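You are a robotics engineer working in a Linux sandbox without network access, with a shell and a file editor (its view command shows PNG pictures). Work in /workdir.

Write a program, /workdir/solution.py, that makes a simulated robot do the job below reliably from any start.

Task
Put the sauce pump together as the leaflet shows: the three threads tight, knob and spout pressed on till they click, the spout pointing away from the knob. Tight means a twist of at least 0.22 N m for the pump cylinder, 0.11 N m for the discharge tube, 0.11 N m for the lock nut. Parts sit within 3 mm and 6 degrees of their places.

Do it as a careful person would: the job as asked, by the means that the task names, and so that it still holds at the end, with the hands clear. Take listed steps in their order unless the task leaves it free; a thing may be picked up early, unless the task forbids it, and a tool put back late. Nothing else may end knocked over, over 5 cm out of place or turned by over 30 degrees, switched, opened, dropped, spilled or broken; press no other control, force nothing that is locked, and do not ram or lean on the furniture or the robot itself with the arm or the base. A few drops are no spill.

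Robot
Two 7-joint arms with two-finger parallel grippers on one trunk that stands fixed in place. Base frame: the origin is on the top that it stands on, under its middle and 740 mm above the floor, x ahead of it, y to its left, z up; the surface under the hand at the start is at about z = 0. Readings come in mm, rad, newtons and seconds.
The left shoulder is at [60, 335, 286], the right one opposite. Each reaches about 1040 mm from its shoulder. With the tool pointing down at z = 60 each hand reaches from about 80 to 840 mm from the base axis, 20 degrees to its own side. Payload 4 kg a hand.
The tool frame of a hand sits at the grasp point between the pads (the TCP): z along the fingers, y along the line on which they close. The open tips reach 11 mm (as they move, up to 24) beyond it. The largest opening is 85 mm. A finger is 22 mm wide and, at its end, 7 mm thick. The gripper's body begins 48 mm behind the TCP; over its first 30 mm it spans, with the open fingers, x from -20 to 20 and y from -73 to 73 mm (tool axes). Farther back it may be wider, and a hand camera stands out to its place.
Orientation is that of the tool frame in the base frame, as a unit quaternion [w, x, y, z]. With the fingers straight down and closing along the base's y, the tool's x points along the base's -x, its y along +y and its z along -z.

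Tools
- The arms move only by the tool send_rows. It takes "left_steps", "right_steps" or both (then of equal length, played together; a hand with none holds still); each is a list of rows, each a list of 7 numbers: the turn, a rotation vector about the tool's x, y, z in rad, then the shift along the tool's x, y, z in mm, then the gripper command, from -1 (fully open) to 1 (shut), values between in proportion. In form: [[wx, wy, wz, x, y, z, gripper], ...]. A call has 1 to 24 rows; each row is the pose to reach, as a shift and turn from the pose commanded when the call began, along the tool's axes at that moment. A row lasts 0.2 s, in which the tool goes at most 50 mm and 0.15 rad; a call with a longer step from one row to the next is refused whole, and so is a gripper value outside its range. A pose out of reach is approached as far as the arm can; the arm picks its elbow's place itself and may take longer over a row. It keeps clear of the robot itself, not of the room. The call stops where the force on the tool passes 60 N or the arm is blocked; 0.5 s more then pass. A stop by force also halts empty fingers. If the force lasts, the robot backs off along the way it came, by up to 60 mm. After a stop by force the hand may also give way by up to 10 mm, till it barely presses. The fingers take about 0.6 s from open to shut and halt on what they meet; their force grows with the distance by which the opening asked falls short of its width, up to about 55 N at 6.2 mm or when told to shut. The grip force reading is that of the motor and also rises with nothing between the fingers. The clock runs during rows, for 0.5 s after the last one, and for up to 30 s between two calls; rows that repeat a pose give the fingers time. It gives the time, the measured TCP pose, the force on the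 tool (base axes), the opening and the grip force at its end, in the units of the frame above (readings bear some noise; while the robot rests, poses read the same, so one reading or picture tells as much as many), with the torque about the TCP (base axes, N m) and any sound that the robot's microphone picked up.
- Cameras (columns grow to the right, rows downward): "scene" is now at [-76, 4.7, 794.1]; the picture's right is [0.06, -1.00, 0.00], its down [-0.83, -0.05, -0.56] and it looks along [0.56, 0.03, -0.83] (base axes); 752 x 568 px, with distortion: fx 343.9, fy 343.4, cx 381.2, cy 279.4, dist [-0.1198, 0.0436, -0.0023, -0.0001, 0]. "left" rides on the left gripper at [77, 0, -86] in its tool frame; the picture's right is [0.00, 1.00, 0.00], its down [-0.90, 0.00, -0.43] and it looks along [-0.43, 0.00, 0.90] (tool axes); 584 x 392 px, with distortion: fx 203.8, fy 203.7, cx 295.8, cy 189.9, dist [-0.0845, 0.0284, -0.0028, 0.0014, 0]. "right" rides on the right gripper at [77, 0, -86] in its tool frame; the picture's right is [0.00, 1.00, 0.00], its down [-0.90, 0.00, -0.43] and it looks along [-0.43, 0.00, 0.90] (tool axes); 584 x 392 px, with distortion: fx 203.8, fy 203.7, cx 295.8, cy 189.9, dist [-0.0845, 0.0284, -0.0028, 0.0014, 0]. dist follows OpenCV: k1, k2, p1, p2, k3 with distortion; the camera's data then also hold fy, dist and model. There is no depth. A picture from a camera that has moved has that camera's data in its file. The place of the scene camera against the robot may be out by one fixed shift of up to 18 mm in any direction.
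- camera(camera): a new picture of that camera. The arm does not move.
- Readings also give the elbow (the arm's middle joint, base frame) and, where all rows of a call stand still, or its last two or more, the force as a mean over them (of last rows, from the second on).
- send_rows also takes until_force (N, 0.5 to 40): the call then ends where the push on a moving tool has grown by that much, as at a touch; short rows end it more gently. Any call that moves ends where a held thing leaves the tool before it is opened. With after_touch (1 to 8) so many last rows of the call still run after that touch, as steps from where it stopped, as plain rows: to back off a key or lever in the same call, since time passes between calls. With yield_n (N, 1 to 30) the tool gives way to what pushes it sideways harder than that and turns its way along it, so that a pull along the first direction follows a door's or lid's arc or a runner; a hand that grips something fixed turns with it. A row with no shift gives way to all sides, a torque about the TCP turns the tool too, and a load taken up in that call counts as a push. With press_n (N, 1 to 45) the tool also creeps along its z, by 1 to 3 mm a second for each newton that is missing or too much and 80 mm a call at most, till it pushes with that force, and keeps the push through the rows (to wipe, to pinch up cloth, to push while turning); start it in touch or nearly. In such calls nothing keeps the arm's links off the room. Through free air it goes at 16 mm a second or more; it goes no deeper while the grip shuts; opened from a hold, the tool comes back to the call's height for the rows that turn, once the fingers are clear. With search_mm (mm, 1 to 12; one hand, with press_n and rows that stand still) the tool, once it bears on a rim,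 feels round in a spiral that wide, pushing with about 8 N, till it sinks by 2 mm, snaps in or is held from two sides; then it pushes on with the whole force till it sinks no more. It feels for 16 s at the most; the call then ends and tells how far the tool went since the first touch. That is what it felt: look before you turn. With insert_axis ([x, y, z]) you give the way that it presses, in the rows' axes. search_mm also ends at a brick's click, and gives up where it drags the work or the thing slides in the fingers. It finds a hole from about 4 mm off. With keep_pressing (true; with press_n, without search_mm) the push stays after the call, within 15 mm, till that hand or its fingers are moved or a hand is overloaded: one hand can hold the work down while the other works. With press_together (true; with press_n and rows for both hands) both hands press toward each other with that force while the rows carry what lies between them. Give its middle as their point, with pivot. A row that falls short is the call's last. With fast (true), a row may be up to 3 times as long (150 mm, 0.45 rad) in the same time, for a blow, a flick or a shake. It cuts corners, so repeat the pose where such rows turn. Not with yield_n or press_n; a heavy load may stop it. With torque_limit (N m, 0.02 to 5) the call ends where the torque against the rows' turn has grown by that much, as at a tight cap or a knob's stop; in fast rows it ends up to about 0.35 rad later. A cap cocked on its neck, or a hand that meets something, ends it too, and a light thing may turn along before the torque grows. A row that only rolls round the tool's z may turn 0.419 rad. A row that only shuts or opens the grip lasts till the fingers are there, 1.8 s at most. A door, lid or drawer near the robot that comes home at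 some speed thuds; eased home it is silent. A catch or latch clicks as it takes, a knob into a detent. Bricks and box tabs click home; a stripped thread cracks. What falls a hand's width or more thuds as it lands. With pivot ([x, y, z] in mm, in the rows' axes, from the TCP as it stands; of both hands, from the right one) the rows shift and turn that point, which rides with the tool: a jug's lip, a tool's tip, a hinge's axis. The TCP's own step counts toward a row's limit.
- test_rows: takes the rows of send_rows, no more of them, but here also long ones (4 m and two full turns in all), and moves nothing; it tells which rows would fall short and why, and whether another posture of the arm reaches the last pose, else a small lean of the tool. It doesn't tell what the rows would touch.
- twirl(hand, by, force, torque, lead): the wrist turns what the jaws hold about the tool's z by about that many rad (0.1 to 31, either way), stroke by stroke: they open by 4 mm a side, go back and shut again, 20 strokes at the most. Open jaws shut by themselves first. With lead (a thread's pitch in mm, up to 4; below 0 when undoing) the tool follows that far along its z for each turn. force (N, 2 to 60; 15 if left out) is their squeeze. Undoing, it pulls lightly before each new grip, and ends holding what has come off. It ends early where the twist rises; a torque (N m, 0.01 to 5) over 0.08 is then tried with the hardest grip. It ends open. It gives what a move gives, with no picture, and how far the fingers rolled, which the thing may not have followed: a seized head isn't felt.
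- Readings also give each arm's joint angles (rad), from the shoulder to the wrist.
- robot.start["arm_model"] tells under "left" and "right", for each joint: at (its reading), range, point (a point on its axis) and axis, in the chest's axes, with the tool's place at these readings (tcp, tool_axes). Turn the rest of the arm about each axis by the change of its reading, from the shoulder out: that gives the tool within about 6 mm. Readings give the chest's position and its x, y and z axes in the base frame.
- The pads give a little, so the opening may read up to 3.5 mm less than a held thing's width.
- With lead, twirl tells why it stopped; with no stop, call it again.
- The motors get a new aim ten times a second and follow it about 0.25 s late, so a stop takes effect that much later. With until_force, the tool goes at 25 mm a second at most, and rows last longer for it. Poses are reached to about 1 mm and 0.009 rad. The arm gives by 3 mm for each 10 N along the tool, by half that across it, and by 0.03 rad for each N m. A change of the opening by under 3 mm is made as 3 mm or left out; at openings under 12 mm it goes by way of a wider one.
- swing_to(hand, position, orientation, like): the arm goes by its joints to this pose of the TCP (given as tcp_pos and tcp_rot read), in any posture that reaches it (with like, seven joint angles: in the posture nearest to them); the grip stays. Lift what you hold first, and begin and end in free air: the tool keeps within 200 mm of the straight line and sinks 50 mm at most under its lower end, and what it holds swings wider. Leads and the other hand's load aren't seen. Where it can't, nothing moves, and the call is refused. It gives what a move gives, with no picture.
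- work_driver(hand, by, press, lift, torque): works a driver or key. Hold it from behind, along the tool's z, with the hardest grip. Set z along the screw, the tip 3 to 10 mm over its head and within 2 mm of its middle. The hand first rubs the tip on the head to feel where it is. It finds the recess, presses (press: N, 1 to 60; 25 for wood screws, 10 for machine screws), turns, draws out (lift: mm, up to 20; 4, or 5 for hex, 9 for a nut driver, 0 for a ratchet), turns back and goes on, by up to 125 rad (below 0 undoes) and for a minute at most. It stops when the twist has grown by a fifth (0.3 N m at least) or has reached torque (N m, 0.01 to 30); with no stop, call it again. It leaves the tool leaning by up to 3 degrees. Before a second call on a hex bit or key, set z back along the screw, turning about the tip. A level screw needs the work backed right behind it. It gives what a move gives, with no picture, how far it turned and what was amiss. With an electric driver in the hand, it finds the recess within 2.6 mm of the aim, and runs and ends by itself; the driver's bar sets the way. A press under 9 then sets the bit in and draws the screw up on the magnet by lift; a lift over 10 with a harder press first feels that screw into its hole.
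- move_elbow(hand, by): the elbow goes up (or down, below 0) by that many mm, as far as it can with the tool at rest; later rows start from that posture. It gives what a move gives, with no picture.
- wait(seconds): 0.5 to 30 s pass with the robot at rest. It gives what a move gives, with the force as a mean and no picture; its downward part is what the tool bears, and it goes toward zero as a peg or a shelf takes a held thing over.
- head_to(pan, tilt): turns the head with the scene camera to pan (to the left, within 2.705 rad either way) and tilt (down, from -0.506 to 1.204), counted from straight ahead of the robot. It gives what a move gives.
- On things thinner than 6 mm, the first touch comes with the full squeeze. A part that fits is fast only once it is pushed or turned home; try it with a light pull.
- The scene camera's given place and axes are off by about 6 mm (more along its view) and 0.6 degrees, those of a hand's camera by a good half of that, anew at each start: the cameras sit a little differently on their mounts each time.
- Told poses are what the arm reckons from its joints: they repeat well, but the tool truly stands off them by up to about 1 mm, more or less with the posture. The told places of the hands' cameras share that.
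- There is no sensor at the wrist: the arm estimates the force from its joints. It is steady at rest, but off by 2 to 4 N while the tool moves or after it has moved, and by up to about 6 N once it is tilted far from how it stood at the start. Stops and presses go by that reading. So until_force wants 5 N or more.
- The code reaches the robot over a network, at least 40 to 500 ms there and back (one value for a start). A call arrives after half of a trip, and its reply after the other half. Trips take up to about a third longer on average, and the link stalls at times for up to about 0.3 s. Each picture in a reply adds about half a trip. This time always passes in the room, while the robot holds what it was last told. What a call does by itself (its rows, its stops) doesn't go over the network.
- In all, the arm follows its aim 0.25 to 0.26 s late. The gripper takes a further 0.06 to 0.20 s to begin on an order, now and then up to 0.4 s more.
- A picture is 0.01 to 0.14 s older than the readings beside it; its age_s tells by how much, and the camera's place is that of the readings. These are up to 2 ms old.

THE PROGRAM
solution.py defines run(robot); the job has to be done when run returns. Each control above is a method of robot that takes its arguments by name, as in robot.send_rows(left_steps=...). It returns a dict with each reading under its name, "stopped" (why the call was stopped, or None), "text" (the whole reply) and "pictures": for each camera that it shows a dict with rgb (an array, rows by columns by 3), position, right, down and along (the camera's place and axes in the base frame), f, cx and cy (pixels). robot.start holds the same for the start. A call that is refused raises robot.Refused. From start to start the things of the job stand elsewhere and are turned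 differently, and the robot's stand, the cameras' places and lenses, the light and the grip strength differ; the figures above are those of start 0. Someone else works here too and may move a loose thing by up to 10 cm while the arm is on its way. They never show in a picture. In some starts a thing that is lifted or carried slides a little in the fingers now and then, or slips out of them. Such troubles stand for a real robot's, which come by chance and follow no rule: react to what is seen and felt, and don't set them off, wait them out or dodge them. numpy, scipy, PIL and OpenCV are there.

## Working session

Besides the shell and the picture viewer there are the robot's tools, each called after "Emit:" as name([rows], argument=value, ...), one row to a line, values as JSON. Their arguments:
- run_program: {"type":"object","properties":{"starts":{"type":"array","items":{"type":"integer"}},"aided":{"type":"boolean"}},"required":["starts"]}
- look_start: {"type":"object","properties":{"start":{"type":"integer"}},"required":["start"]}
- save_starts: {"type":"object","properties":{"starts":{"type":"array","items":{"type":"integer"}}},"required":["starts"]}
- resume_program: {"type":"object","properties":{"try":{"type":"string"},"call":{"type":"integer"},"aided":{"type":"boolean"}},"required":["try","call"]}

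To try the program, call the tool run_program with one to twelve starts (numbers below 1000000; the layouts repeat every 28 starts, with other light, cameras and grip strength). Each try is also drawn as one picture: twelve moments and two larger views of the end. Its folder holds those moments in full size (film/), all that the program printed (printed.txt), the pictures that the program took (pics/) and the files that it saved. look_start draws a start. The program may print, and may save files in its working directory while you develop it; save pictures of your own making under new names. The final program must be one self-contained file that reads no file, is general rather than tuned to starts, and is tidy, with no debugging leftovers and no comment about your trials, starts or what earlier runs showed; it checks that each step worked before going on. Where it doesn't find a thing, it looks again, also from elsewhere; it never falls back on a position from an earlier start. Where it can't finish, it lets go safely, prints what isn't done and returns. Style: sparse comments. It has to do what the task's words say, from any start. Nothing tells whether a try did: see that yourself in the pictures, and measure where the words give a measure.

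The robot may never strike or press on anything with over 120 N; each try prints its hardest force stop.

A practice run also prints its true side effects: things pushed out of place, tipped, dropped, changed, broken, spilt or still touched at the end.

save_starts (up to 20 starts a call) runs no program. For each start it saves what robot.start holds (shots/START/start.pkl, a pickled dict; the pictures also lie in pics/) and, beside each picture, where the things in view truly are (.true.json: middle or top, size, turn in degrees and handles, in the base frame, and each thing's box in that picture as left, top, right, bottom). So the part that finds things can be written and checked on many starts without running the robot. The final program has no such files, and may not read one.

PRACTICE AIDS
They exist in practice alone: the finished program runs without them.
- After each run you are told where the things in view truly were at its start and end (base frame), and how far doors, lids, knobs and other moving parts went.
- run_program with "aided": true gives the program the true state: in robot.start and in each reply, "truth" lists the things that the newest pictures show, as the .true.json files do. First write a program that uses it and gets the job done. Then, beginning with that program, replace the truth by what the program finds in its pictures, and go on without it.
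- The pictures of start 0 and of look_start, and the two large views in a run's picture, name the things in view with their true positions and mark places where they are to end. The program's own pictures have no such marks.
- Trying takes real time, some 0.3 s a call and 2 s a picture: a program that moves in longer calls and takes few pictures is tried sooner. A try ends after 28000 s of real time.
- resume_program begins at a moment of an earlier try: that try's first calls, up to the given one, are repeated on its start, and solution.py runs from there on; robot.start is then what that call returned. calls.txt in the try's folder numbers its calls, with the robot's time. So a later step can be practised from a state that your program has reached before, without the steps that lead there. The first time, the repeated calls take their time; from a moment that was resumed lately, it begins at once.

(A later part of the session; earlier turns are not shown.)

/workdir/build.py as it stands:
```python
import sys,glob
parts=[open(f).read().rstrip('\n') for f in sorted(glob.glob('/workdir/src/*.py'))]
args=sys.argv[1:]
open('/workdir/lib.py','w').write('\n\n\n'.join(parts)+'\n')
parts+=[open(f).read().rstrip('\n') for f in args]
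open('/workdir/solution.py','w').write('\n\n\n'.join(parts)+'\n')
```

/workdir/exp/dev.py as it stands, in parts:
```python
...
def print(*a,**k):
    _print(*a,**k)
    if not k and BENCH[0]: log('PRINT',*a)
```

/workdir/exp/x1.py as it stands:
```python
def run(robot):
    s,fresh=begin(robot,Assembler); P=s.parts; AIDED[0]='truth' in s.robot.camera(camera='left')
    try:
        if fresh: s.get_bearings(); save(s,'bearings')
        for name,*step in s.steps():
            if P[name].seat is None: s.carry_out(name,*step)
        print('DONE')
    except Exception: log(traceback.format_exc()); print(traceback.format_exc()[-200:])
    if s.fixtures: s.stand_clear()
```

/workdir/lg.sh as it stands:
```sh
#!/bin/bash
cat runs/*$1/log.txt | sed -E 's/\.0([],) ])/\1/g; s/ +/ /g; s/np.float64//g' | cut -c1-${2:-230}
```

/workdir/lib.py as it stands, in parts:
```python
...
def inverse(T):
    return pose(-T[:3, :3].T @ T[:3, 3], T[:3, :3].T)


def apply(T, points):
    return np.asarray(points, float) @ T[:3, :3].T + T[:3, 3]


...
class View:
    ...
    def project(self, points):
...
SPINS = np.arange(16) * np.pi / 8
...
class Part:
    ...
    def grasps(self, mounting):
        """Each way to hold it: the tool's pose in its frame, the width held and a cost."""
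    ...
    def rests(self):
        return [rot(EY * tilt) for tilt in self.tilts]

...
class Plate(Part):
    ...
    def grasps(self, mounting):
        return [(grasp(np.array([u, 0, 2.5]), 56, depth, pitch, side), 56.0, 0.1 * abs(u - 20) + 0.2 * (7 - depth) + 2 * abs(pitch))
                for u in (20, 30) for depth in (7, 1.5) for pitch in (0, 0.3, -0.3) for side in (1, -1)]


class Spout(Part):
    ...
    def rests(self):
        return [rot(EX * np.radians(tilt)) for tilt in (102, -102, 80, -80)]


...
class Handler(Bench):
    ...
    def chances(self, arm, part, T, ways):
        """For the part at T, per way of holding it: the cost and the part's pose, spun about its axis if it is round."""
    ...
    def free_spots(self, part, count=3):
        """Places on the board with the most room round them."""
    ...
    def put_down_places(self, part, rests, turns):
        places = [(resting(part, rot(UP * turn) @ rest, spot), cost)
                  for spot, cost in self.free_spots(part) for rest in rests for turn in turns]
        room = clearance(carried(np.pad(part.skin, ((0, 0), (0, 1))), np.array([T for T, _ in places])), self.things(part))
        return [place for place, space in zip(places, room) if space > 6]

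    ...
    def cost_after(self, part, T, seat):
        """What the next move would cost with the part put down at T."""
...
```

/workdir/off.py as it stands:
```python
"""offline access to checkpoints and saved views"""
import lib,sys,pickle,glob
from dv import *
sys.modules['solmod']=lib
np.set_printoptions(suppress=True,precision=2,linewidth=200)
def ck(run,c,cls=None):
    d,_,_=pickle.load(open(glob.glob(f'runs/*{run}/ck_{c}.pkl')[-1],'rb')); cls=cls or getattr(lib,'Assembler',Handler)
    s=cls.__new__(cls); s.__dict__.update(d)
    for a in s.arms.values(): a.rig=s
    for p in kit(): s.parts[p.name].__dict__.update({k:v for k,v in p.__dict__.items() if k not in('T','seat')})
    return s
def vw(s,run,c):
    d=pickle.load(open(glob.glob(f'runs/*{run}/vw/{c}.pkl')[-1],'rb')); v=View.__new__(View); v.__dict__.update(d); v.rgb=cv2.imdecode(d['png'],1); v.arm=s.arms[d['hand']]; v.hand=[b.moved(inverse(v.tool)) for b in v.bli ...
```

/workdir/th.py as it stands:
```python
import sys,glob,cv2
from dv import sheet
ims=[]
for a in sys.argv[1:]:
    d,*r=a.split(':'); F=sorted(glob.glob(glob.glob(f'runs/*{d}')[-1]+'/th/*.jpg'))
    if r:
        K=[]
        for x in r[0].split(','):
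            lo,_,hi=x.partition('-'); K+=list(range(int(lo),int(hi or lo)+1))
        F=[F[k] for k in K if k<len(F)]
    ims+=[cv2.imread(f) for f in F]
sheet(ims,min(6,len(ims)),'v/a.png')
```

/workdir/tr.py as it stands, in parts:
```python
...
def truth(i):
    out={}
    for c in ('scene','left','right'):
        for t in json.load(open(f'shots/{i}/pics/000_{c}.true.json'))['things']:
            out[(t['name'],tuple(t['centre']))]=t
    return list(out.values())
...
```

```bash
cd /workdir && cat t_g.py mock.py; ls runs/048_start13/ | head -40; cat src/c_collide.py
```

```text
import sys,pickle,mock; from lib import *; from builtins import print
s=pickle.load(open(f'mk/{sys.argv[1]}_{sys.argv[2].split()[-1]}.pkl','rb')); p=s.parts[sys.argv[2]]; B=inverse(s.board); print((B@p.T).round(2),apply(B,p.centre),p.centre)
for a in s.arms.values():
    W=p.grasps(False); eff=a.effort; c,_=s.chances(a,p,p.T,W); a.effort=lambda T,so:np.zeros(len(T)); c2,S=s.chances(a,p,p.T,W)
    print(a.name,np.isfinite(c).sum(),np.isfinite(c2).sum(),len(c),sorted({round(np.degrees(np.arccos(-w[0][2,2]))) for w,k in zip(W,c) if np.isfinite(k)}),sorted({round(np.degrees(np.arccos(-w[0][2,2]))) for w,k in zip(W,c2) if np.isfinite(k)}))
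"""kinematic dry run of the whole job from a bearings checkpoint: planning, travel and clearances only"""
import sys,glob,time,pickle,traceback,re,types
import lib; from lib import *
sys.modules['solmod']=lib
np.set_printoptions(suppress=True,precision=1,linewidth=200)
OUT=[]; CUR=['']
def say(*a): OUT.append(' '.join(map(str,a)))
class Robot:
    class Refused(Exception): pass
    def __init__(r,s): r.s=s; r.st=dict(s.state); r.st['text']=''; r.block={h:0 for h in HANDS}; r.hits={}
    def put(r,h,q,T):
        r.st=st=dict(r.st); k=r.s.arms[h].kin
        st[h+'_joint angles']=q; st[h+'_tcp_pos']=T[:3,3].copy(); st[h+'_tcp_rot']=np.roll(Rotation.from_matrix(T[:3,:3]).as_quat(),1); st[h+'_elbow']=k.forward(q[None])[1][0,3]
        st[h+'_wrist_force']=np.zeros(3); st[h+'_torque']=np.zeros(3); st['stopped']=None
    def watch(r,a,path,Q):
        s=r.s; fn=[f.name for f in traceback.extract_stack() if f.filename.endswith('lib.py') and f.name not in('send','move','command','grip','settle')][-1]
        near=[p for p in s.parts.values() if p.T is not None and p.name==CUR[0]]
        c=clearance(carried(hand_spheres(max(a.opening,r.block[a.name])),path),s.solids(*near)).min()
        cl=clearance(a.links(Q),s.solids()).min()
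        cp=clearance(carried(np.pad(apply(a.held,a.part.skin),((0,0),(0,1))),path),s.fixtures+s.clutter()+(s.things()if fn=='travel' else [])).min() if a.part else 9
        for kind,v,lim in(('hand',c,0),('link',cl,0),('load',cp,-1.5)):
            if v<lim: key=(CUR[0],fn,kind); r.hits[key]=min(r.hits.get(key,0),round(v,1))
    def send_rows(r,**k):
        h='left' if 'left_steps' in k else 'right'; a=r.s.arms[h]; rows=k[h+'_steps']; q=a.q; prev=a.aim; path=[]; Q=[]; T=a.T; ok=[True]
        for row in rows:
            G=a.aim@pose(row[3:6],rot(row[:3]))
            for f in (0.5,1):
                g=blend(prev,G,f); qq,ok=a.kin.solve(g[None],q,4); q=qq[0]; T=g if ok[0] else a.kin.forward(qq)[0][0]; path.append(T); Q.append(q)
            prev=G
        if not ok[0] and gap(T,G)[0]>4: r.hits[(CUR[0],[f.name for f in traceback.extract_stack() if f.filename.endswith('lib.py') and f.name not in('send','move','command','grip','settle')][-1],'short')]=round(gap(T,G)[0])
        r.watch(a,np.array(path),np.array(Q)); r.put(h,q,T); w=42.6*(1-rows[-1][6])
        r.st[h+'_grip_width']=max(w,r.block[h]); r.st['clock']+=0.2*len(rows)+0.9; return r.st
    def move_elbow(r,hand,by):
        a=r.s.arms[hand]; q,ok=a.kin.solve(a.T[None],a.q,40,0.5); r.put(hand,q[0],a.T); r.st['clock']+=2; return r.st
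    def swing_to(r,hand,position,orientation,like):
        r.put(hand,np.array(like),pose(position,Rotation.from_quat(np.roll(orientation,-1)).as_matrix())); r.st['clock']+=8; say('   swing',CUR[0],hand); return r.st
def wrap(cls,name,f):
    old=getattr(cls,name); setattr(cls,name,lambda s,*a,**k:f(old,s,*a,**k))
Arm.picture=lambda a:types.SimpleNamespace()
def examine(s,part,views):
    part.T=s.levelled(part); return True
Handler.examine=examine
Handler.measure_held=lambda s,a,v:1
Handler.look_again=lambda s,p:None
Assembler.sight_pump=lambda s,v:0
Assembler.sight_mouth=lambda s,*a:np.zeros(3)
lib.fit=lambda shape,T,*a,**k:(T,0.7); lib.tint=lambda *a:1
Assembler.holds_fast=lambda s,a:True
Assembler.tighten=lambda s,a,n,e:True
def probe(s,arm,entry,depth): arm.move(shifted(entry,2*UP),shifted(entry,-depth*UP)); return depth
Assembler.probe=probe
def push(s,arm,lowest,limit):
    arm.move(shifted(arm.aim,UP*(lowest+3-arm.aim[2,3])))
    if limit>40: s.heard.append('snap')
Assembler.push=push
def close_on(old,s,arm,part,way): s.robot.block[arm.name]=way[1]; return old(s,arm,part,way)
wrap(Handler,'close_on',close_on)
def let_go(old,s,arm): s.robot.block[arm.name]=0; return old(s,arm)
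wrap(Handler,'let_go',let_go)
def study(old,s,arm,*a,**k):
    V=old(s,arm,*a,**k)
    if len(V)<2: say('   views',len(V),CUR[0],traceback.extract_stack()[-3].name)
    return V
wrap(Bench,'study',study)
PL=[]
def nm(old,s,part,seat):
    t=time.process_time(); r=old(s,part,seat); (arm,way,T,end),final=r; tl=lambda M:round(np.degrees(np.arccos(np.clip(M[2,2],-1,1))))
    PL.append(f"{arm.name[0]}{tl(T)}>{'F' if final else tl(end)}p{180-tl(way[0])}"+('!%.0fs'%(time.process_time()-t) if time.process_time()-t>8 else '')); return r
wrap(Handler,'next_move',nm)
lib.print=lambda *a:say('   PRINT',*a)
def load(st):
    f=[re.search(r'c(\d+)\] === checkpoint bearings',open(l).read()) and l for l in sorted(glob.glob(f'runs/*_start{st}/log.txt'))]; l=[x for x in f if x][-1]
    c=re.search(r'c(\d+)\] === checkpoint bearings',open(l).read())[1]; d,_,_=pickle.load(open(l.replace('log.txt',f'ck_{c}.pkl'),'rb'))
    s=Assembler.__new__(Assembler); s.__dict__.update(d); s.robot=Robot(s)
    for a in s.arms.values(): a.rig=s; a.robot=s.robot; a.touched=False
    for p in kit(): s.parts[p.name].__dict__.update({k:v for k,v in p.__dict__.items() if k not in('T','seat')})
    return s
def snap(s,f):
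    r=s.robot; pickle.dump(s,open(f,'wb'))
def go(st,tweak=None,only=None):
    s=pickle.load(open(f'mk/{st}_{only.split()[-1] if "collar" not in only and "ball" not in only else only.split()[0]}.pkl','rb')) if only else load(st)
    for p in kit(): s.parts[p.name].__dict__.update({k:v for k,v in p.__dict__.items() if k not in('T','seat')})
    for a in s.arms.values(): a.kin.low[3]=0.2
    OUT.clear(); t=time.process_time(); line=[]
    if tweak: tweak(s)
    def alarm(*a): raise TimeoutError
    import signal; signal.signal(signal.SIGALRM,alarm)
    for name,*step in s.steps():
        CUR[0]=name; PL.clear(); signal.alarm(70)
        if only:
            if name!=only: continue
        else: snap(s,f'mk/{st}_{name.split()[-1] if "collar" not in name and "ball" not in name else name.split()[0]}.pkl')
        try: s.carry_out(name,*step)
        except (Trouble,TimeoutError) as e:
            say('   FAILED',name); p=s.parts[name]; p.seat=pose((step[1],0,step[2])); s.place_pump(s.body.T)
            for a in s.arms.values(): a.part=None
        if len(PL)>1 or '-v' in sys.argv: line.append(name.split()[-1]+' '+' '.join(PL))
    signal.alarm(0); CUR[0]='end'; s.stand_clear(); o=[]
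    for x in OUT:
        if x not in o: o.append(x)
    return f"== {st}: sim {s.state['clock']:.0f}s cpu {time.process_time()-t:.0f}s | "+' | '.join(line)+''.join('\n'+x for x in o)+(f'\n   hits {s.robot.hits}'.replace('np.float64','') if s.robot.hits else '')
calls.txt
ck_106.pkl
ck_137.pkl
ck_255.pkl
ck_394.pkl
ck_456.pkl
ck_46.pkl
ck_495.pkl
ck_739.pkl
ck_76.pkl
ck_778.pkl
ck_807.pkl
ck_836.pkl
ck_879.pkl
ck_910.pkl
ck_980.pkl
film
film.png
log.txt
pics
printed.txt
solution.py
th
vw
PALM = -48.0
CAMERA_AT = np.array([77.0, 0.0, -86.0])
CAMERA_AXES = axes_from([-0.4314, 0, 0.9022], EY)


def finger_reach(opening):
    """How far the finger tips stand beyond the TCP."""
    return 24.3 - 0.92 * (57.15 - np.sqrt(57.15**2 - (opening / 2 - 4.9) ** 2))


def lattice(xs, ys, zs, radius):
    return np.array([(x, y, z, radius) for x in xs for y in ys for z in zs], float)


def chain(a, b, radius, spacing=0.8):
    count = int(np.ceil(norm(np.subtract(b, a)) / (spacing * radius))) + 1
    return np.column_stack([np.linspace(a, b, count), np.full(count, radius)])


HAND_BODY = np.vstack([
    lattice((-10, 0, 10), (-24, -12, 0, 12, 24), (-58, -72, -88), 11),
    chain((0, 0, -120), (0, 0, -250), 41, 0.5), lattice((0,), (0,), (-275, -310), 56),
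    lattice((-46,), (-9, 9), (-92, -110), 14), lattice((-28, 28), (-14, 14), (-108,), 13),
    lattice((78, 86), (-5, 5), (-97,), 17), chain((45, 0, -116), (68, 0, -104), 14),
    lattice((45, 68), (-34, -12, 12, 34), (-154,), 17)])


def hand_spheres(opening):
    """The hand as spheres (x, y, z, radius) in the tool frame."""
    tip, y = finger_reach(opening), opening / 2
    knuckle = (62 + 0.04 * opening, -70 - 0.15 * opening)
    finger = np.vstack([
        lattice((-11, 0, 11), (y, y + 7), (tip,), 0),
        lattice((-7.5, 0, 7.5), (y + 3.5,), tip - np.arange(3.5, 36, 6), 3.5),
        lattice((-7, 0, 7), (y + 8,), tip - np.arange(13, 36, 7), 4),
        *[chain((x, y + 8, tip - 44), (x, 13, -78), 8, 1.2) for x in (-12, 0, 12)],
        *[chain((x, y + 21, tip - 43), (x, knuckle[0] - 6, knuckle[1]), 9, 1.2) for x in (-8, 8)],
        *[chain((x, knuckle[0] - 6, knuckle[1]), (x, 34, -88), 9, 1.2) for x in (-6, 6)]])
    return np.vstack([finger, finger * (1, -1, 1, 1), HAND_BODY])


def carried(spheres, poses):
    """Spheres of a rigid body at each of the poses: (poses, spheres, 4)."""
    centres = spheres[:, :3] @ poses[:, :3, :3].transpose(0, 2, 1) + poses[:, None, :3, 3]
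    return np.concatenate([centres, np.broadcast_to(spheres[:, 3:], centres.shape[:2] + (1,))], 2)


class Solid:
    """A box (three half sizes) or an upright cylinder (radius and half height) round the origin of T."""

    def __init__(self, T, half, margin=0.0):
        self.T, self.half, self.margin = T, np.array(half, float), margin

    def distance(self, points):
        p = np.abs((points - self.T[:3, 3]) @ self.T[:3, :3])
        if len(self.half) == 2:
            p = np.stack([np.hypot(p[..., 0], p[..., 1]), p[..., 2]], -1)
        p = p - self.half
        return np.linalg.norm(np.maximum(p, 0), axis=-1) + np.minimum(p.max(axis=-1), 0) - self.margin

    def moved(self, T, margin=0.0):
        return Solid(T @ self.T, self.half, self.margin + margin)

    def hides(self, points, eye, grow):
        """Which of the points it hides from the eye."""
        p, e = (points - self.T[:3, 3]) @ self.T[:3, :3], (eye - self.T[:3, 3]) @ self.T[:3, :3]
        d, half = e - p + 1e-9, self.half + grow
        flat = slice(0, 3) if len(half) == 3 else slice(2, 3)
        h = half if len(half) == 3 else half[1:]
        a, b = (-h - p[:, flat]) / d[:, flat], (h - p[:, flat]) / d[:, flat]
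        enter, leave = np.minimum(a, b).max(axis=1), np.maximum(a, b).min(axis=1)
        if len(half) == 2:
            dd = (d[:, :2] ** 2).sum(1)
            nearest = -(p[:, :2] * d[:, :2]).sum(1) / dd
            inside = nearest**2 - ((p[:, :2] ** 2).sum(1) - half[0] ** 2) / dd
            span = np.where(inside > 0, np.sqrt(np.abs(inside)), -1.0)
            enter, leave = np.maximum(enter, nearest - span), np.minimum(leave, nearest + span)
        return (leave > np.maximum(enter, 0)) & (enter < 1)


def bar(a, b, half_x, half_y):
    a, b = np.array(a, float), np.array(b, float)
    return Solid(pose((a + b) / 2, axes_from(b - a)), (half_x, half_y, norm(b - a) / 2))


def hand_solids(opening):
    """The parts of the hand that stand in a camera's way, in the tool frame."""
    tip, y = finger_reach(opening), opening / 2
    solids = [bar((0, 0, PALM), (0, 0, -100), 15, 38), Solid(pose((0, 0, -200)), (39, 100))]
    for s in (-1, 1):
        solids += [bar((0, s * (y + 3.5), tip), (0, s * (y + 3.5), tip - 38), 11, 3.5),
                   bar((0, s * (y + 9), tip - 9), (0, s * (y + 9), tip - 45), 9, 4),
                   bar((0, s * (y + 9), tip - 38), (0, s * 13, -84), 20, 8),
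                   bar((0, s * (y + 4), tip - 43), (0, s * (y + 32), tip - 48), 15, 8),
                   bar((0, s * (y + 23), tip - 43), (0, s * (56 + 0.08 * opening), -85), 15, 10)]
    return solids


def clearance(spheres, solids, enough=40.0):
    """Least distance of each set of spheres from the solids, told up to `enough`."""
    least = np.full(len(spheres), enough)
    low = (spheres[..., :3] - spheres[..., 3:]).min(axis=1)
    high = (spheres[..., :3] + spheres[..., 3:]).max(axis=1)
    for solid in solids:
        extent = np.abs(solid.T[:3, :3]) @ solid.half[[0, -2, -1]] + solid.margin + enough
        a, b = solid.T[:3, 3] - extent, solid.T[:3, 3] + extent
        near = np.flatnonzero((low < b).all(axis=1) & (high > a).all(axis=1) & (least > -5))
        if len(near):
            s = spheres[near]
            least[near] = np.minimum(least[near], (solid.distance(s[..., :3]) - s[..., 3]).min(axis=1))
    return least
```

```bash
cd /workdir && python3 th.py 048_start13:159-160 048_start14:156-157 048_start15:149-152 048_start22:158-162 && for s in 13 14 15; do ./lg.sh 048_start$s 420 | grep -B1 "checkpoint washer" | head -1 >/dev/null; ./lg.sh 048_start$s 420 | grep "push" | tail -1 | grep -o "('mp spout.*" ; done
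```

```text
('mp spout', [122.8, 77.6, 16.2], 54, 80, [-1, 34]), ('ump body', [-4.4, -1.7, 25.2], 133, 0, [12, 38])]
('mp spout', [7.8, 87.6, 19.4], 24, 91, [-3, 41]), ('ump body', [-0.8, -7.1, 25.4], 131, 0, [12, 38])]
('mp spout', [202, 74.9, 18], 73, 86, [5, 31]), ('ump body', [-1.1, -8.9, 25], 123, 0, [12, 38])]
```

View /workdir/v/a.png

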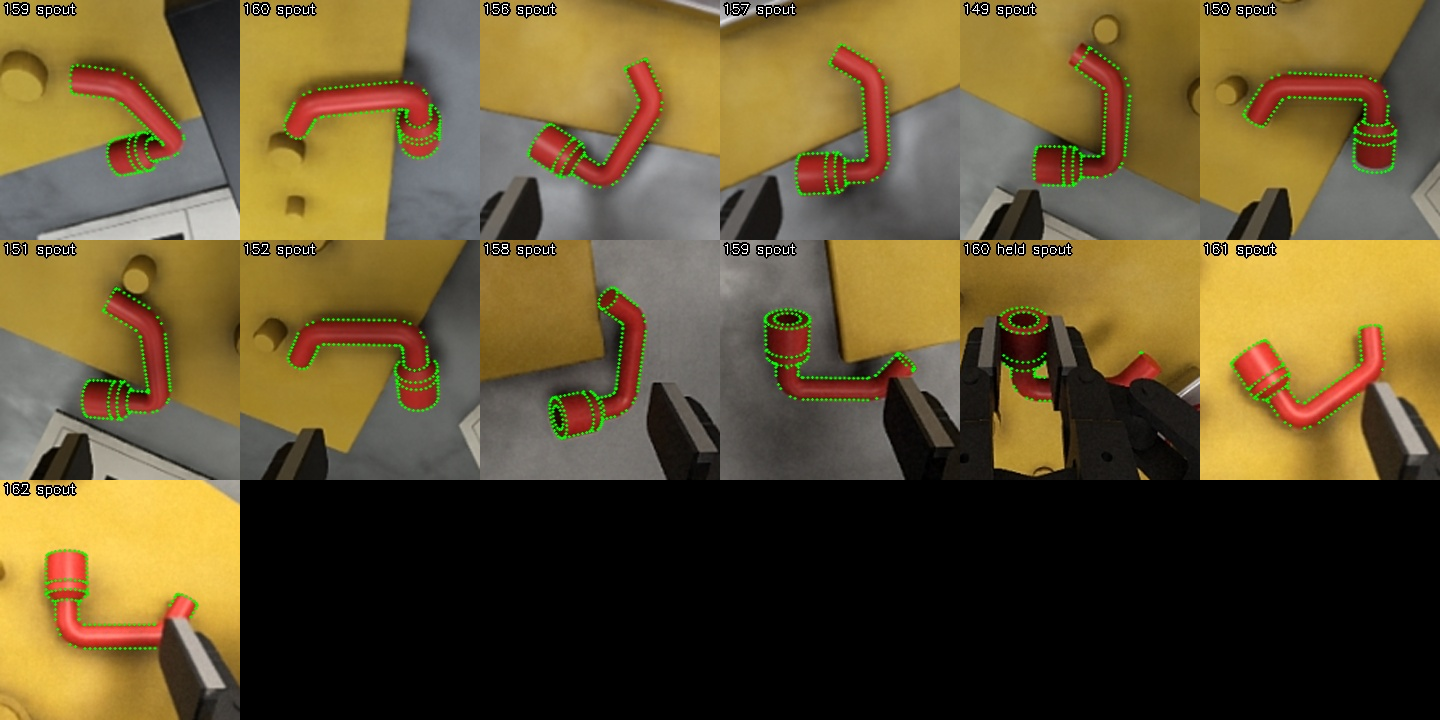

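```bash
cd /workdir && for s in 14 16 20; do echo "== $s"; ./lg.sh 048_start$s 250 | sed -n '/checkpoint bridge plate/,$p' | head -9 | cut -c1-250;  ./lg.sh 048_start$s 1200 | grep -o "lock nut \[.*" | head -1; done; cat tr.py; python3 - <<'E'
from tr import *
import numpy as np
for i in (14,16,20,25):
    T=truth(i)
    print(i,[(t['name'],t['centre'],t['yaw'],t['tilt'],t['foot_top_z']) for t in (T if isinstance(T,list) else T.values()) if t['name'] in('lock nut','pump body')])
E
```

```text
== 14
[772s c454] === checkpoint bridge plate
[772s c454] plan lock nut 1.3s right to [-132. 54. 12.] t0 w 27.2 pitch 45 tool tilt 2 -> 45 from [-129.1 102.1 14.2] t 46.8
[782s c459] examine lock nut 0.5s True [-128.6 102.5 13.5] t 39.8 like 0.96 th [76, 77]
[791s c465] taken lock nut width 26.7/27.2 now 26.7 grip 38.2
[795s c467] held lock nut 0.51 d [-0.32 -0.23 0.21] [ 0.1 -0.9 -0.1] end [10.44 -0.31 26.43] th 78
[800s c471] plan lock nut 0.3s right final w 27.2 pitch 0 tool tilt 0 -> 0 from [-132. 54. 18.] t 0.0
[810s c476] examine lock nut 0.5s True [-133.2 53.2 18. ] t 0 like 1.11 th [79, 80]
[820s c482] taken lock nut width 27.6/27.2 now 27.6 grip 38.6
[828s c486] pump 0.4s sup 0.54 moved 0.2 [-0.5 -4.4] -3.6 [81, 82]
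lock nut [-129 102 14] t47 | guide bush [-224 -164 20] t0 | first collar [-258 -55 22] t0 | second collar [-258 -120 22] t0 | spring [-258 -214 12] t100 | washer [ 60 -105 24] t1 | knob [212 -32 28] t1 | spout [ 7 90 23] t101
== 16
[874s c471] === checkpoint bridge plate
[874s c471] ! next_move no hand can take the lock nut
[874s c471] PRINT lock nut: no hand can take the lock nut
[914s c479] search 1.4s 3 views; missing []
[914s c479] ! next_move no hand can take the lock nut
[914s c479] PRINT lock nut: no hand can take the lock nut
[947s c486] search 1.3s 3 views; missing []
[947s c486] ! next_move no hand can take the lock nut
[947s c486] PRINT lock nut: no hand can take the lock nut
lock nut [175 110 14] t91 | guide bush [-319 -85 14] t90 | first collar [-258 -55 22] t0 | second collar [-259 -120 22] t0 | spring [61 89 37] t0 | washer [ 60 -105 24] t0 | knob [286 1 28] t0 | spout [ 101 -117 22] t102
== 20
[791s c462] === checkpoint bridge plate
[791s c462] ! next_move no hand can take the lock nut
[791s c462] PRINT lock nut: no hand can take the lock nut
[828s c470] search 1.4s 3 views; missing []
[828s c470] ! next_move no hand can take the lock nut
[828s c470] PRINT lock nut: no hand can take the lock nut
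[856s c477] search 1.2s 3 views; missing []
[856s c477] ! next_move no hand can take the lock nut
[856s c477] PRINT lock nut: no hand can take the lock nut
lock nut [156 109 14] t90 | guide bush [-167 104 13] t56 | first collar [-258 -55 22] t0 | second collar [-258 -120 22] t0 | spring [106 84 38] t2 | washer [ 60 -105 23] t2 | knob [286 -65 28] t1 | spout [181 -19 22] t102
import json,glob,numpy as np
IDS=[i for i in range(28) if i!=6]+[34]
def truth(i):
    out={}
    for c in ('scene','left','right'):
        for t in json.load(open(f'shots/{i}/pics/000_{c}.true.json'))['things']:
            out[(t['name'],tuple(t['centre']))]=t
    return list(out.values())
if __name__=='__main__':
    names={}
    for i in IDS:
        T=truth(i)
        bp=[t for t in T if t['name']=='bridge plate'][0]
        a=np.radians(bp['yaw']); R=np.array([[np.cos(a),np.sin(a)],[-np.sin(a),np.cos(a)]])
        for t in T:
            p=R@(np.array(t['centre'][:2])-bp['centre'][:2])
            names.setdefault(t['name'],[]).append((i,t['centre'],p.round(),t['yaw'],(t['yaw']-bp['yaw']+180)%360-180,t['tilt'],t['size']))
    for n,l in names.items():
        print(n,len(l),set(tuple(x[-1]) for x in l))
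        print('   ',' | '.join(f"{x[0]}:{int(x[2][0])},{int(x[2][1])},{int(x[1][2])} y{int(x[4])} t{x[5]}" for x in l))
    print([(x[0],x[1],x[3]) for x in names['bridge plate']])
14 [('lock nut', [539.0, -209.0, 14.0], -32.0, 41, [-2.0, 29.0])]
16 [('lock nut', [318.0, 1.0, 13.0], 128.0, 90, [-4.0, 31.0]), ('pump body', [520.0, -46.0, 25.0], 135.0, 0, [12.0, 38.0])]
20 [('lock nut', [297.0, 22.0, 13.0], -42.0, 90, [-4.0, 31.0])]
25 [('lock nut', [574.0, 171.0, 14.0], -159.0, 45, [-3.0, 30.0])]
```

```bash
cd /workdir && export OMP_NUM_THREADS=1 OPENBLAS_NUM_THREADS=1 && cat dv.py && python3 build.py exp/dev.py exp/x1.py && cat > t_v.py <<'E'
from off import *
ims=[]
for run,c,cs in (('048_start16',471,(475,477,479)),('048_start20',462,(466,468,470))):
    s=ck(run,c); p=s.parts['lock nut']; print((inverse(s.board)@p.T).round(2),p.centre,s.board[:3,3])
    import os
    fs=sorted(int(f[:-4]) for f in os.listdir(f'runs/{run}/vw') if int(f[:-4])>c)[:3]
    for k in fs:
        v=vw(s,run,k); x,y=np.int32(v.project(p.centre)); im=cv2.copyMakeBorder(v.rgb,200,200,200,200,0)[y+200-70:y+200+70,x+200-90:x+200+90]
        ims.append(cv2.resize(im,None,fx=2.6,fy=2.6,interpolation=cv2.INTER_CUBIC)[...,::-1])
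cv2.imwrite('v/a.png',np.vstack([np.hstack(ims[:3]),np.hstack(ims[3:])]))
E
python3 t_v.py
```

```text
from lib import *
import pickle
def proj(p,P):
    d=np.asarray(P,float)-p['position']; x=d@p['right']; y=d@p['down']; z=np.maximum(d@p['along'],1e-3)
    x=x/z;y=y/z;k1,k2,p1,p2,k3=p['dist'];r=x*x+y*y;s=1+r*(k1+k2*r)
    return np.stack([p['f']*(x*s+2*p1*x*y+p2*(r+2*x*x))+p['cx'],p['fy']*(y*s+p1*(r+2*y*y)+2*p2*x*y)+p['cy']],-1)
def rect(p,o,a,b,ar,br,sc,grid=20):
    A,B=np.meshgrid(np.arange(ar[0],ar[1],1/sc),np.arange(br[0],br[1],1/sc))
    uv=proj(p,o+A[...,None]*a+B[...,None]*b).astype(np.float32)
    im=cv2.remap(p['rgb'][...,::-1].copy(),uv[...,0],uv[...,1],cv2.INTER_CUBIC)
    if grid:
        ov=im.copy()
        for t in range(-1000,1000,grid):
            if ar[0]<t<ar[1]:
                x=int((t-ar[0])*sc); cv2.line(ov,(x,0),(x,9999),(0,255,0),1); cv2.putText(im,str(t),(x-8,12),0,.35,(0,255,255)); cv2.putText(ov,str(t),(x-8,12),0,.35,(0,255,255))
            if br[0]<t<br[1]:
                y=int((t-br[0])*sc); cv2.line(ov,(0,y),(9999,y),(0,255,0),1); cv2.putText(im,str(t),(0,y+4),0,.35,(0,255,255)); cv2.putText(ov,str(t),(0,y+4),0,.35,(0,255,255))
        im=cv2.addWeighted(im,.75,ov,.25,0)
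    return im
def sheet(ims,n,path):
    h=max(i.shape[0] for i in ims); w=max(i.shape[1] for i in ims)
    ims=[cv2.copyMakeBorder(i,0,h-i.shape[0],0,w-i.shape[1],0) for i in ims]
    while len(ims)%n: ims.append(ims[0]*0)
    cv2.imwrite(path,np.vstack([np.hstack(ims[j:j+n]) for j in range(0,len(ims),n)]))
class FakeArm:
    def __init__(s,name,mount): s.name=name; s.mount=mount; s.correction=np.eye(4); s.width=85
def load(path):
    D=pickle.load(open(path,'rb')); A={h:FakeArm(h,D['mount'][h]) for h in HANDS}; V=[]
    for s in D['shots']:
        A[s['hand']].width=s['width']; v=View(s['p'],A[s['hand']]); v.tag=s.get('tag','survey'); V.append(v)
    return D,A,V
def overlay(view,items,c=None,half=(60,45),sc=4,solids=(),text=''):
    if c is None: x0,y0=0,0; im=view.rgb[...,::-1]
    else:
        x,y=np.clip(np.int32(view.project(np.array(c,float))),0,[583,391]); x0,y0=x-half[0],y-half[1]
        im=cv2.copyMakeBorder(view.rgb[...,::-1],300,300,300,300,0)[y0+300:y0+300+2*half[1],x0+300:x0+300+2*half[0]]
    im=cv2.resize(im,None,fx=sc,fy=sc,interpolation=cv2.INTER_CUBIC)
    for k,(shape,T) in enumerate(items):
        p,_,_=shape.edges(apply(inverse(T),view.eye)); p=apply(T,p)
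        if not len(p): continue
        for uv in view.project(p[view.sees(p,solids)]):
            cv2.circle(im,tuple(np.int32(((uv-(x0,y0)+.5)*sc-.5)*8)),9,((0,255,0),(255,0,255),(255,255,0))[k%3],-1,cv2.LINE_AA,3)
    cv2.putText(im,text,(2,13),0,.45,(255,255,255),1)
    return im
def plane(view,T,ar,br,sc,grid=10):
    P=view.place; p=dict(position=P[:3,3],right=P[:3,0],down=P[:3,1],along=P[:3,2],f=view.focal[0],fy=view.focal[1],cx=view.centre[0],cy=view.centre[1],dist=view.dist,rgb=view.rgb)
    return rect(p,T[:3,3],T[:3,0],T[:3,1],ar,br,sc,grid)
[[  0.     0.99  -0.12 176.08]
 [  0.01  -0.12  -0.99 115.65]
 [ -1.    -0.    -0.01  13.87]
 [  0.     0.     0.     1.  ]] [319.34   1.31  14.05] [520.88 -45.17   0.26]
[[ -0.    -1.    -0.06 156.06]
 [  0.01  -0.06   1.   103.09]
 [ -1.     0.     0.01  14.18]
 [  0.     0.     0.     1.  ]] [296.94  24.06  14.09] [484.11  -9.15  -0.14]
```

View /workdir/v/a.png

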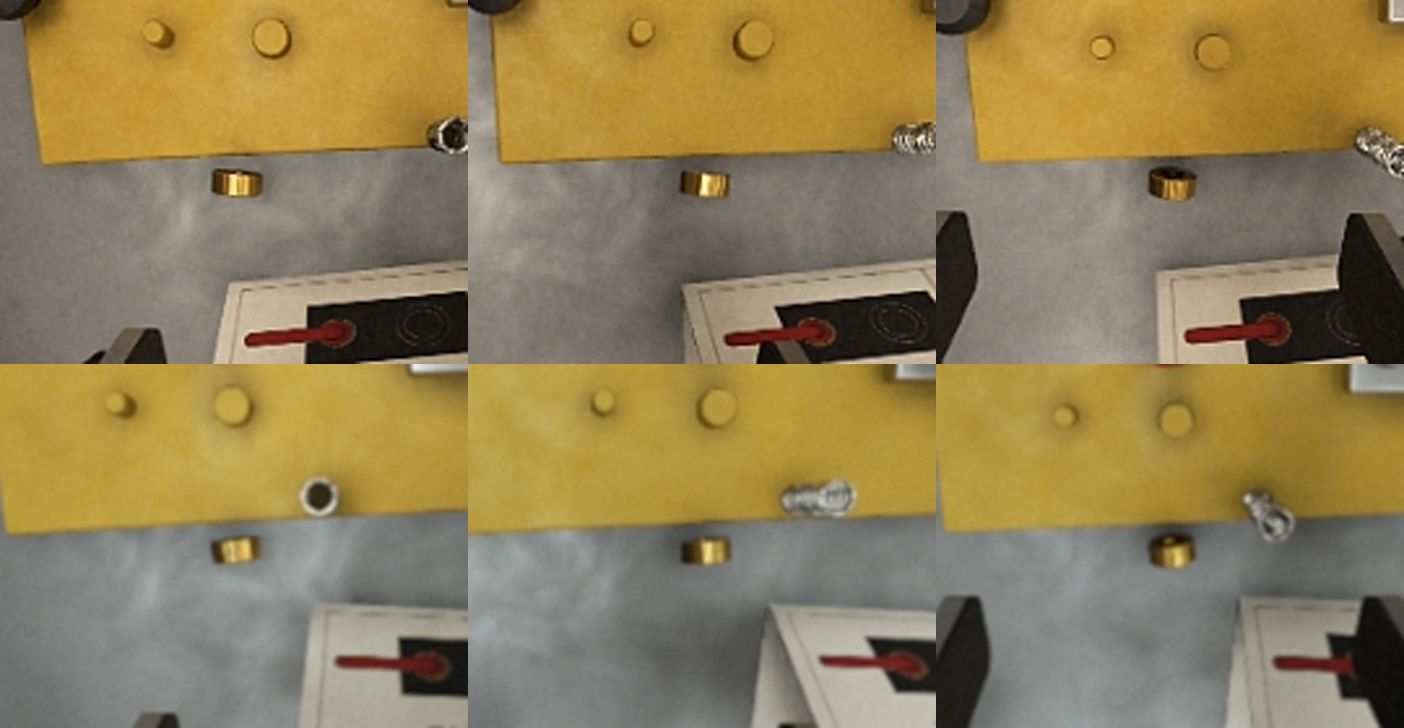

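```bash
cd /workdir && export OMP_NUM_THREADS=1 OPENBLAS_NUM_THREADS=1 && cat > t_g2.py <<'E'
from off import *
import time
for run,c,n in (('048_start16',471,'lock nut'),('048_start20',462,'lock nut')):
    s=ck(run,c); p=s.parts[n]
    for a in s.arms.values():
        W=p.grasps(False); eff=a.effort; c1,_=s.chances(a,p,p.T,W); a.effort=lambda T,so:np.zeros(len(T)); c2,S=s.chances(a,p,p.T,W); a.effort=eff
        f=lambda c:sorted({round(np.degrees(np.arccos(-w[0][2,2]))) for w,k in zip(W,c) if np.isfinite(k)})
        print(a.name,np.isfinite(c1).sum(),np.isfinite(c2).sum(),len(c1),f(c1),f(c2))
    print([ (apply(inverse(s.board),x).round(),round(k,2)) for x,k in s.free_spots(p)])
    pl=s.put_down_places(p,p.rests()[2:],SPINS[::2]); print(len(pl))
    print([round(s.cost_after(p,T,None),1) for T,_ in pl])
E
python3 t_g2.py
```

```text
left 30 30 156 [30, 45, 60, 75, 90, 105] [30, 45, 60, 75, 90, 105]
right 19 30 156 [45, 60, 75, 90] [30, 45, 60, 75, 90, 105]
[(array([-132.,   42.,   12.]), np.float64(0.0)), (array([-120.,  -30.,   12.]), np.float64(0.51)), (array([192., -30.,  12.]), np.float64(0.59))]
24
[inf, inf, inf, inf, inf, inf, inf, inf, inf, inf, inf, inf, inf, inf, inf, inf, inf, inf, inf, inf, inf, inf, inf, inf]
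left 10 16 156 [75, 90] [75, 90, 105]
right 10 16 156 [90, 105] [75, 90, 105]
[(array([-132.,   18.,   12.]), np.float64(0.0)), (array([96., 30., 12.]), np.float64(1.18)), (array([-96., -54.,  12.]), np.float64(0.99))]
24
[inf, inf, inf, inf, inf, inf, inf, inf, inf, inf, inf, inf, inf, inf, inf, inf, inf, inf, inf, inf, inf, inf, inf, inf]
```

```bash
cd /workdir && for p in "white ball" "seal" "cylinder" "discharge tube" plunger "bridge plate" "lock nut" "guide bush" "first collar" "second collar" spring washer knob spout; do echo -n "$p: "; for s in 12 13 14 15 16 17 18 19 20 21 22 23; do ./lg.sh 048_start$s | grep "probe $p " | head -1 | sed -E 's/.*ERR ([-0-9.]+) ([-0-9.]+) tilt ([0-9]+).*/\1,\2,t\3 |/' | tr '\n' ' '; done; echo; done; ./lg.sh 048_start21 170 | sed -n '/checkpoint lock nut/,/checkpoint guide bush/p'
```

```text
white ball: -1.8,-0.7,t1 | -2.2,0.2,t1 | -0.4,1,t1 | -1.3,-0.6,t1 | -0.7,0.7,t0 | 0.7,0.7,t83 | -1.4,0,t64 | -1.5,1.7,t1 | -0,-1.4,t4 | -0,-0,t1 | 0,0,t1 | -1.3,-0.6,t1 | 
seal: -0,0,t6 | -1.4,0,t7 | 0.9,0.3,t8 | -0.8,0.7,t3 | -0,-0,t0 | 0,1.4,t0 | 0.7,-0.7,t1 | -1,0.3,t8 | -0.7,-0.7,t18 | -0.7,0.7,t1 | 0,0,t1 | -0.8,0.7,t1 | 
cylinder: -0,1,t0 | -0,-0,t0 | 0.3,0.8,t0 | -0,-0,t0 | -0,-0,t0 | -0,-0,t0 | -0.8,-0.7,t0 | -0.4,-0.1,t0 | -0,0,t0 | -0.7,-0.7,t0 | -0,-0,t0 | -0,-0,t0 | 
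discharge tube: -0.2,0.1,t0 | -0,0.2,t0 | 0.5,0.1,t0 | 0.2,-0.2,t0 | -0.1,-0.2,t0 | -0.5,2.3,t0 | 0.9,-0.2,t0 | -1.3,-2.4,t0 | 0.9,0.2,t0 | -0.7,-0.1,t0 | 0.5,0.7,t0 | 0.2,-0,t0 | 
plunger: -0.7,-0.7,t0 | 0,0,t0 | 0,0,t0 | -0.2,-1,t1 | -0,1,t0 | -2,0,t0 | -0.7,0.7,t0 | -1,-1,t0 | 0,0,t0 | -1.4,-0,t0 | -0.7,-0.7,t0 | -0.9,-0.4,t0 | 
bridge plate: 0.8,-0,t0 | 0.7,-0.5,t1 | -1.3,-0.2,t1 | -0.1,-0.2,t0 | -0.7,-0.4,t1 | -0.7,0.8,t4 | 0.7,-0.6,t1 | 0.1,-0.3,t0 | 0.8,-0.4,t1 | 0.1,-2.4,t1 | -1.4,0.5,t0 | 0.1,-0.6,t0 | 
lock nut: 0,0,t0 | -1,-2,t1 | 0,0,t0 | -2.5,-2,t2 | 0,0,t0 | -1,-1,t1 | 0.7,-0.7,t0 | 0,-2.8,t2 | -0.7,-0.7,t0 | 0,-1.4,t1 | 
guide bush: 2.5,-1.9,t8 | -0.3,-0.9,t0 | -0.8,0.6,t1 | 0,0,t1 | 0.3,0.9,t2 | 0.7,-0.7,t1 | -0.3,-0.9,t1 | -0.7,-3.5,t1 | 0,0,t1 | 2.2,-0.6,t4 | 
first collar: 1.3,0.6,t0 | 0.6,-1.3,t1 | 0,0,t1 | 0,0,t1 | -1.3,-0.6,t1 | -0.7,-0.7,t0 | -0.4,0.9,t2 | -0,-1.4,t0 | 0,0,t1 | -0.9,-0.4,t1 | 
second collar: 0,0,t1 | 0,-1.4,t1 | -0.8,0.6,t1 | -0.5,-0.8,t1 | 0,0,t1 | -0.7,-0.7,t1 | 0.8,-0.7,t2 | -0.7,-3.5,t3 | 0,0,t1 | -0.8,0.7,t2 | 
spring: -0.7,-1.9,t1 | -1.4,-1.7,t1 | 0.9,1.1,t178 | -1.4,-0.3,t1 | -0.3,-0.9,t2 | 0.7,-0.7,t0 | 0.6,-1.3,t2 | 0.6,-1.3,t1 | 0,0,t2 | -0.9,0.3,t2 | 
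washer: -0.6,-2.2,t2 | 0.4,-0.9,t0 | -1,-0.1,t1 | -0.5,-0.8,t1 | -0.7,-0.8,t1 | -2,-1,t3 | -0.4,0.9,t1 | -0.9,0.3,t0 | 
knob: 3,-0.9,t4 | -0.9,-0.4,t0 | -1.1,0.9,t1 | 0,0,t1 | 0,0,t0 | -3.5,-0.8,t1 | -0.7,-0.7,t1 | -1.6,-1.5,t0 | 
spout: 1.9,-0.6,t2 | -1.8,3.3,t1 | -0.8,-0.7,t1 | -1.2,-0,t2 | -0.9,2.4,t0 | 
[1098s c726] === checkpoint lock nut
[1098s c726] plan guide bush 1.6s right final w 28 pitch 25 tool tilt 28 -> 25 from [-273.7 -174.9 20.5] t 4.5
[1119s c733] examine guide bush 0.7s True [-273.3 -175.3 19.5] t 0 like 0.78 th [88, 89]
[1128s c739] taken guide bush width 26.7/28 now 26.7 grip 17.9
[1132s c743] pump 1.4s sup 0.42 moved 0.6 [-1.1 -3.4] 0 [90, 91]
[1132s c743] held guide bush 0.51 d [ 0.01 0.12 -0.06] [-0.1 -1. 0. ] end [ 3.78 0.15 31.73] th 92
[1132s c743] mouth off (tool) [-0.38 0.27 0.18] [93]
[1141s c751] probe guide bush sunk 0.3/88.5 end [-23.8 0.1 218.2] F [-0. 1. 1.] ERR -0.7 -3.5 tilt 1 z [218, 234] tgtilt 0
[1148s c759] probe guide bush sunk 0.1/88.5 end [-22.4 -0.6 218.4] F [ 2. 1. -0.] ERR 0 -2.8 tilt 1 z [218, 234] tgtilt 0
[1155s c767] probe guide bush sunk 0.1/88.5 end [-24.5 -0.6 218.4] F [ 1. 1. -1.] ERR -2.1 -3.5 tilt 1 z [218, 234] tgtilt 0
[1161s c775] probe guide bush sunk 0.1/88.5 end [-23.6 0.8 218.4] F [0. 0. 0.] ERR -0.7 -2.1 tilt 1 z [218, 234] tgtilt 0
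[1168s c783] probe guide bush sunk 0.1/88.5 end [-23.3 -1.1 218.4] F [1. 0. 1.] ERR -0.7 -5 tilt 1 z [218, 234] tgtilt 0
[1175s c789] pump 1.4s sup 0.42 moved 0.1 [-1.2 -3.5] 0.2 [94, 95]
[1175s c789] held guide bush 0.53 d [ 0.21 0.02 -0.08] [-0. -0.3 0. ] end [ 3.83 0.17 31.38] th 96
[1175s c789] mouth off (tool) [-0.36 -0.08 0.16] [97]
[1184s c797] probe guide bush sunk 0.1/88.5 end [-23.4 -0.3 218.4] F [ 2. 0. -0.] ERR -0 -4.2 tilt 1 z [218, 234] tgtilt 0
[1190s c805] probe guide bush sunk 0.1/88.5 end [-22.8 -0.3 218.5] F [ 2. 1. -0.] ERR -0.7 -3.5 tilt 1 z [218, 234] tgtilt 0
[1197s c813] probe guide bush sunk 0.2/88.5 end [-24.9 -0.8 218.4] F [ 1. -0. 0.] ERR -2.1 -3.5 tilt 1 z [218, 234] tgtilt 0
[1201s c817] probe guide bush sunk 0.2/88.5 end [-23.6 0.9 218.4] F [ 0. 0. -0.] ERR -0.7 -2.1 tilt 1 z [218, 234] tgtilt 0
[1207s c825] probe guide bush sunk -0.0/88.5 end [-24. -1.5 218.5] F [ 1. 0. -0.] ERR -1.4 -4.2 tilt 1 z [218, 234] tgtilt 0
[1211s c829] probe guide bush sunk 0.1/88.5 end [-21.6 -0.3 218.4] F [ 1. 1. -1.] ERR 2.1 -3.5 tilt 1 z [218, 234] tgtilt 0
[1218s c837] probe guide bush sunk 0.2/88.5 end [-25.7 -0.1 218.4] F [ 1. -0. 1.] ERR -2.1 -3.5 tilt 1 z [218, 234] tgtilt 0
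[1222s c842] probe guide bush sunk 0.2/88.5 end [-22.4 0.8 218.3] F [ 2. 1. -1.] ERR -0 -1.4 tilt 1 z [218, 234] tgtilt 0
[1229s c850] probe guide bush sunk 0.1/88.5 end [-24.6 -0.2 218.5] F [ 1. -0. 0.] ERR -2.1 -3.5 tilt 1 z [218, 234] tgtilt 0
[1235s c858] probe guide bush sunk 0.5/88.5 end [-21.7 -1.2 218.1] F [ 1. -0. 1.] ERR -0 -4.2 tilt 1 z [218, 234] tgtilt 0
[1242s c866] probe guide bush sunk 0.1/88.5 end [-24.9 0.4 218.4] F [1. 2. 1.] ERR -2.1 -2.1 tilt 1 z [218, 234] tgtilt 0
[1249s c874] probe guide bush sunk 0.5/88.5 end [-20.1 -0.3 218.1] F [ 2. 1. -1.] ERR 2.1 -3.5 tilt 1 z [218, 234] tgtilt 0
[1256s c882] probe guide bush sunk 0.2/88.5 end [-26.4 0.4 218.3] F [0. 0. 0.] ERR -4.2 -2.8 tilt 1 z [218, 234] tgtilt 0
[1263s c888] pump 1.4s sup 0.41 moved 2 [-2. -1.6] -2 [98, 99]
[1263s c888] held guide bush 0.53 d [ 0.08 -0. -0.06] [-0.1 -0.7 0. ] end [ 3.83 0.18 31.35] th 100
[1263s c888] mouth off (tool) [ 0.05 -0.33 -0.02] [101]
[1272s c896] probe guide bush sunk 0.0/88.5 end [-24. -0.4 218.5] F [ 0. 1. -0.] ERR -2.1 -0.8 tilt 2 z [218, 234] tgtilt 0
[1285s c906] probe guide bush sunk 90.5/88.5 end [-22.7 -1.4 127.9] F [ 1. 2. -1.] ERR 0.1 -1.4 tilt 2 z [127, 144] tgtilt 1
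[1291s c914] probe guide bush sunk 3.5/2.5 end [-22.4 -2.7 117.5] F [ 1. 0. -1.] ERR 0 0 tilt 2 z [117, 133] tgtilt 2
[1302s c920] pump 1.4s sup 0.34 moved 2 [-0.2 -2.7] 0 [102, 103]
[1302s c920] inspect guide bush like 0.75 d [-0.5 0.9 0.5] rot [-0.1 -0.4 -0. ] [104, 105]
[1302s c921] [('plunger', [-25, -1.1, 134.5], 105, 0, [50, 219]), ('ge plate', [-1.7, -3.2, 119.5], 135, 0, [116, 121]), ('ide bush', [-25.7, -1.8, 124.5], -117, 0, [116,
[1302s c921] === checkpoint guide bush
```

```bash
cd /workdir && python3 th.py 048_start21:88-105
```

```text
(no output)
```

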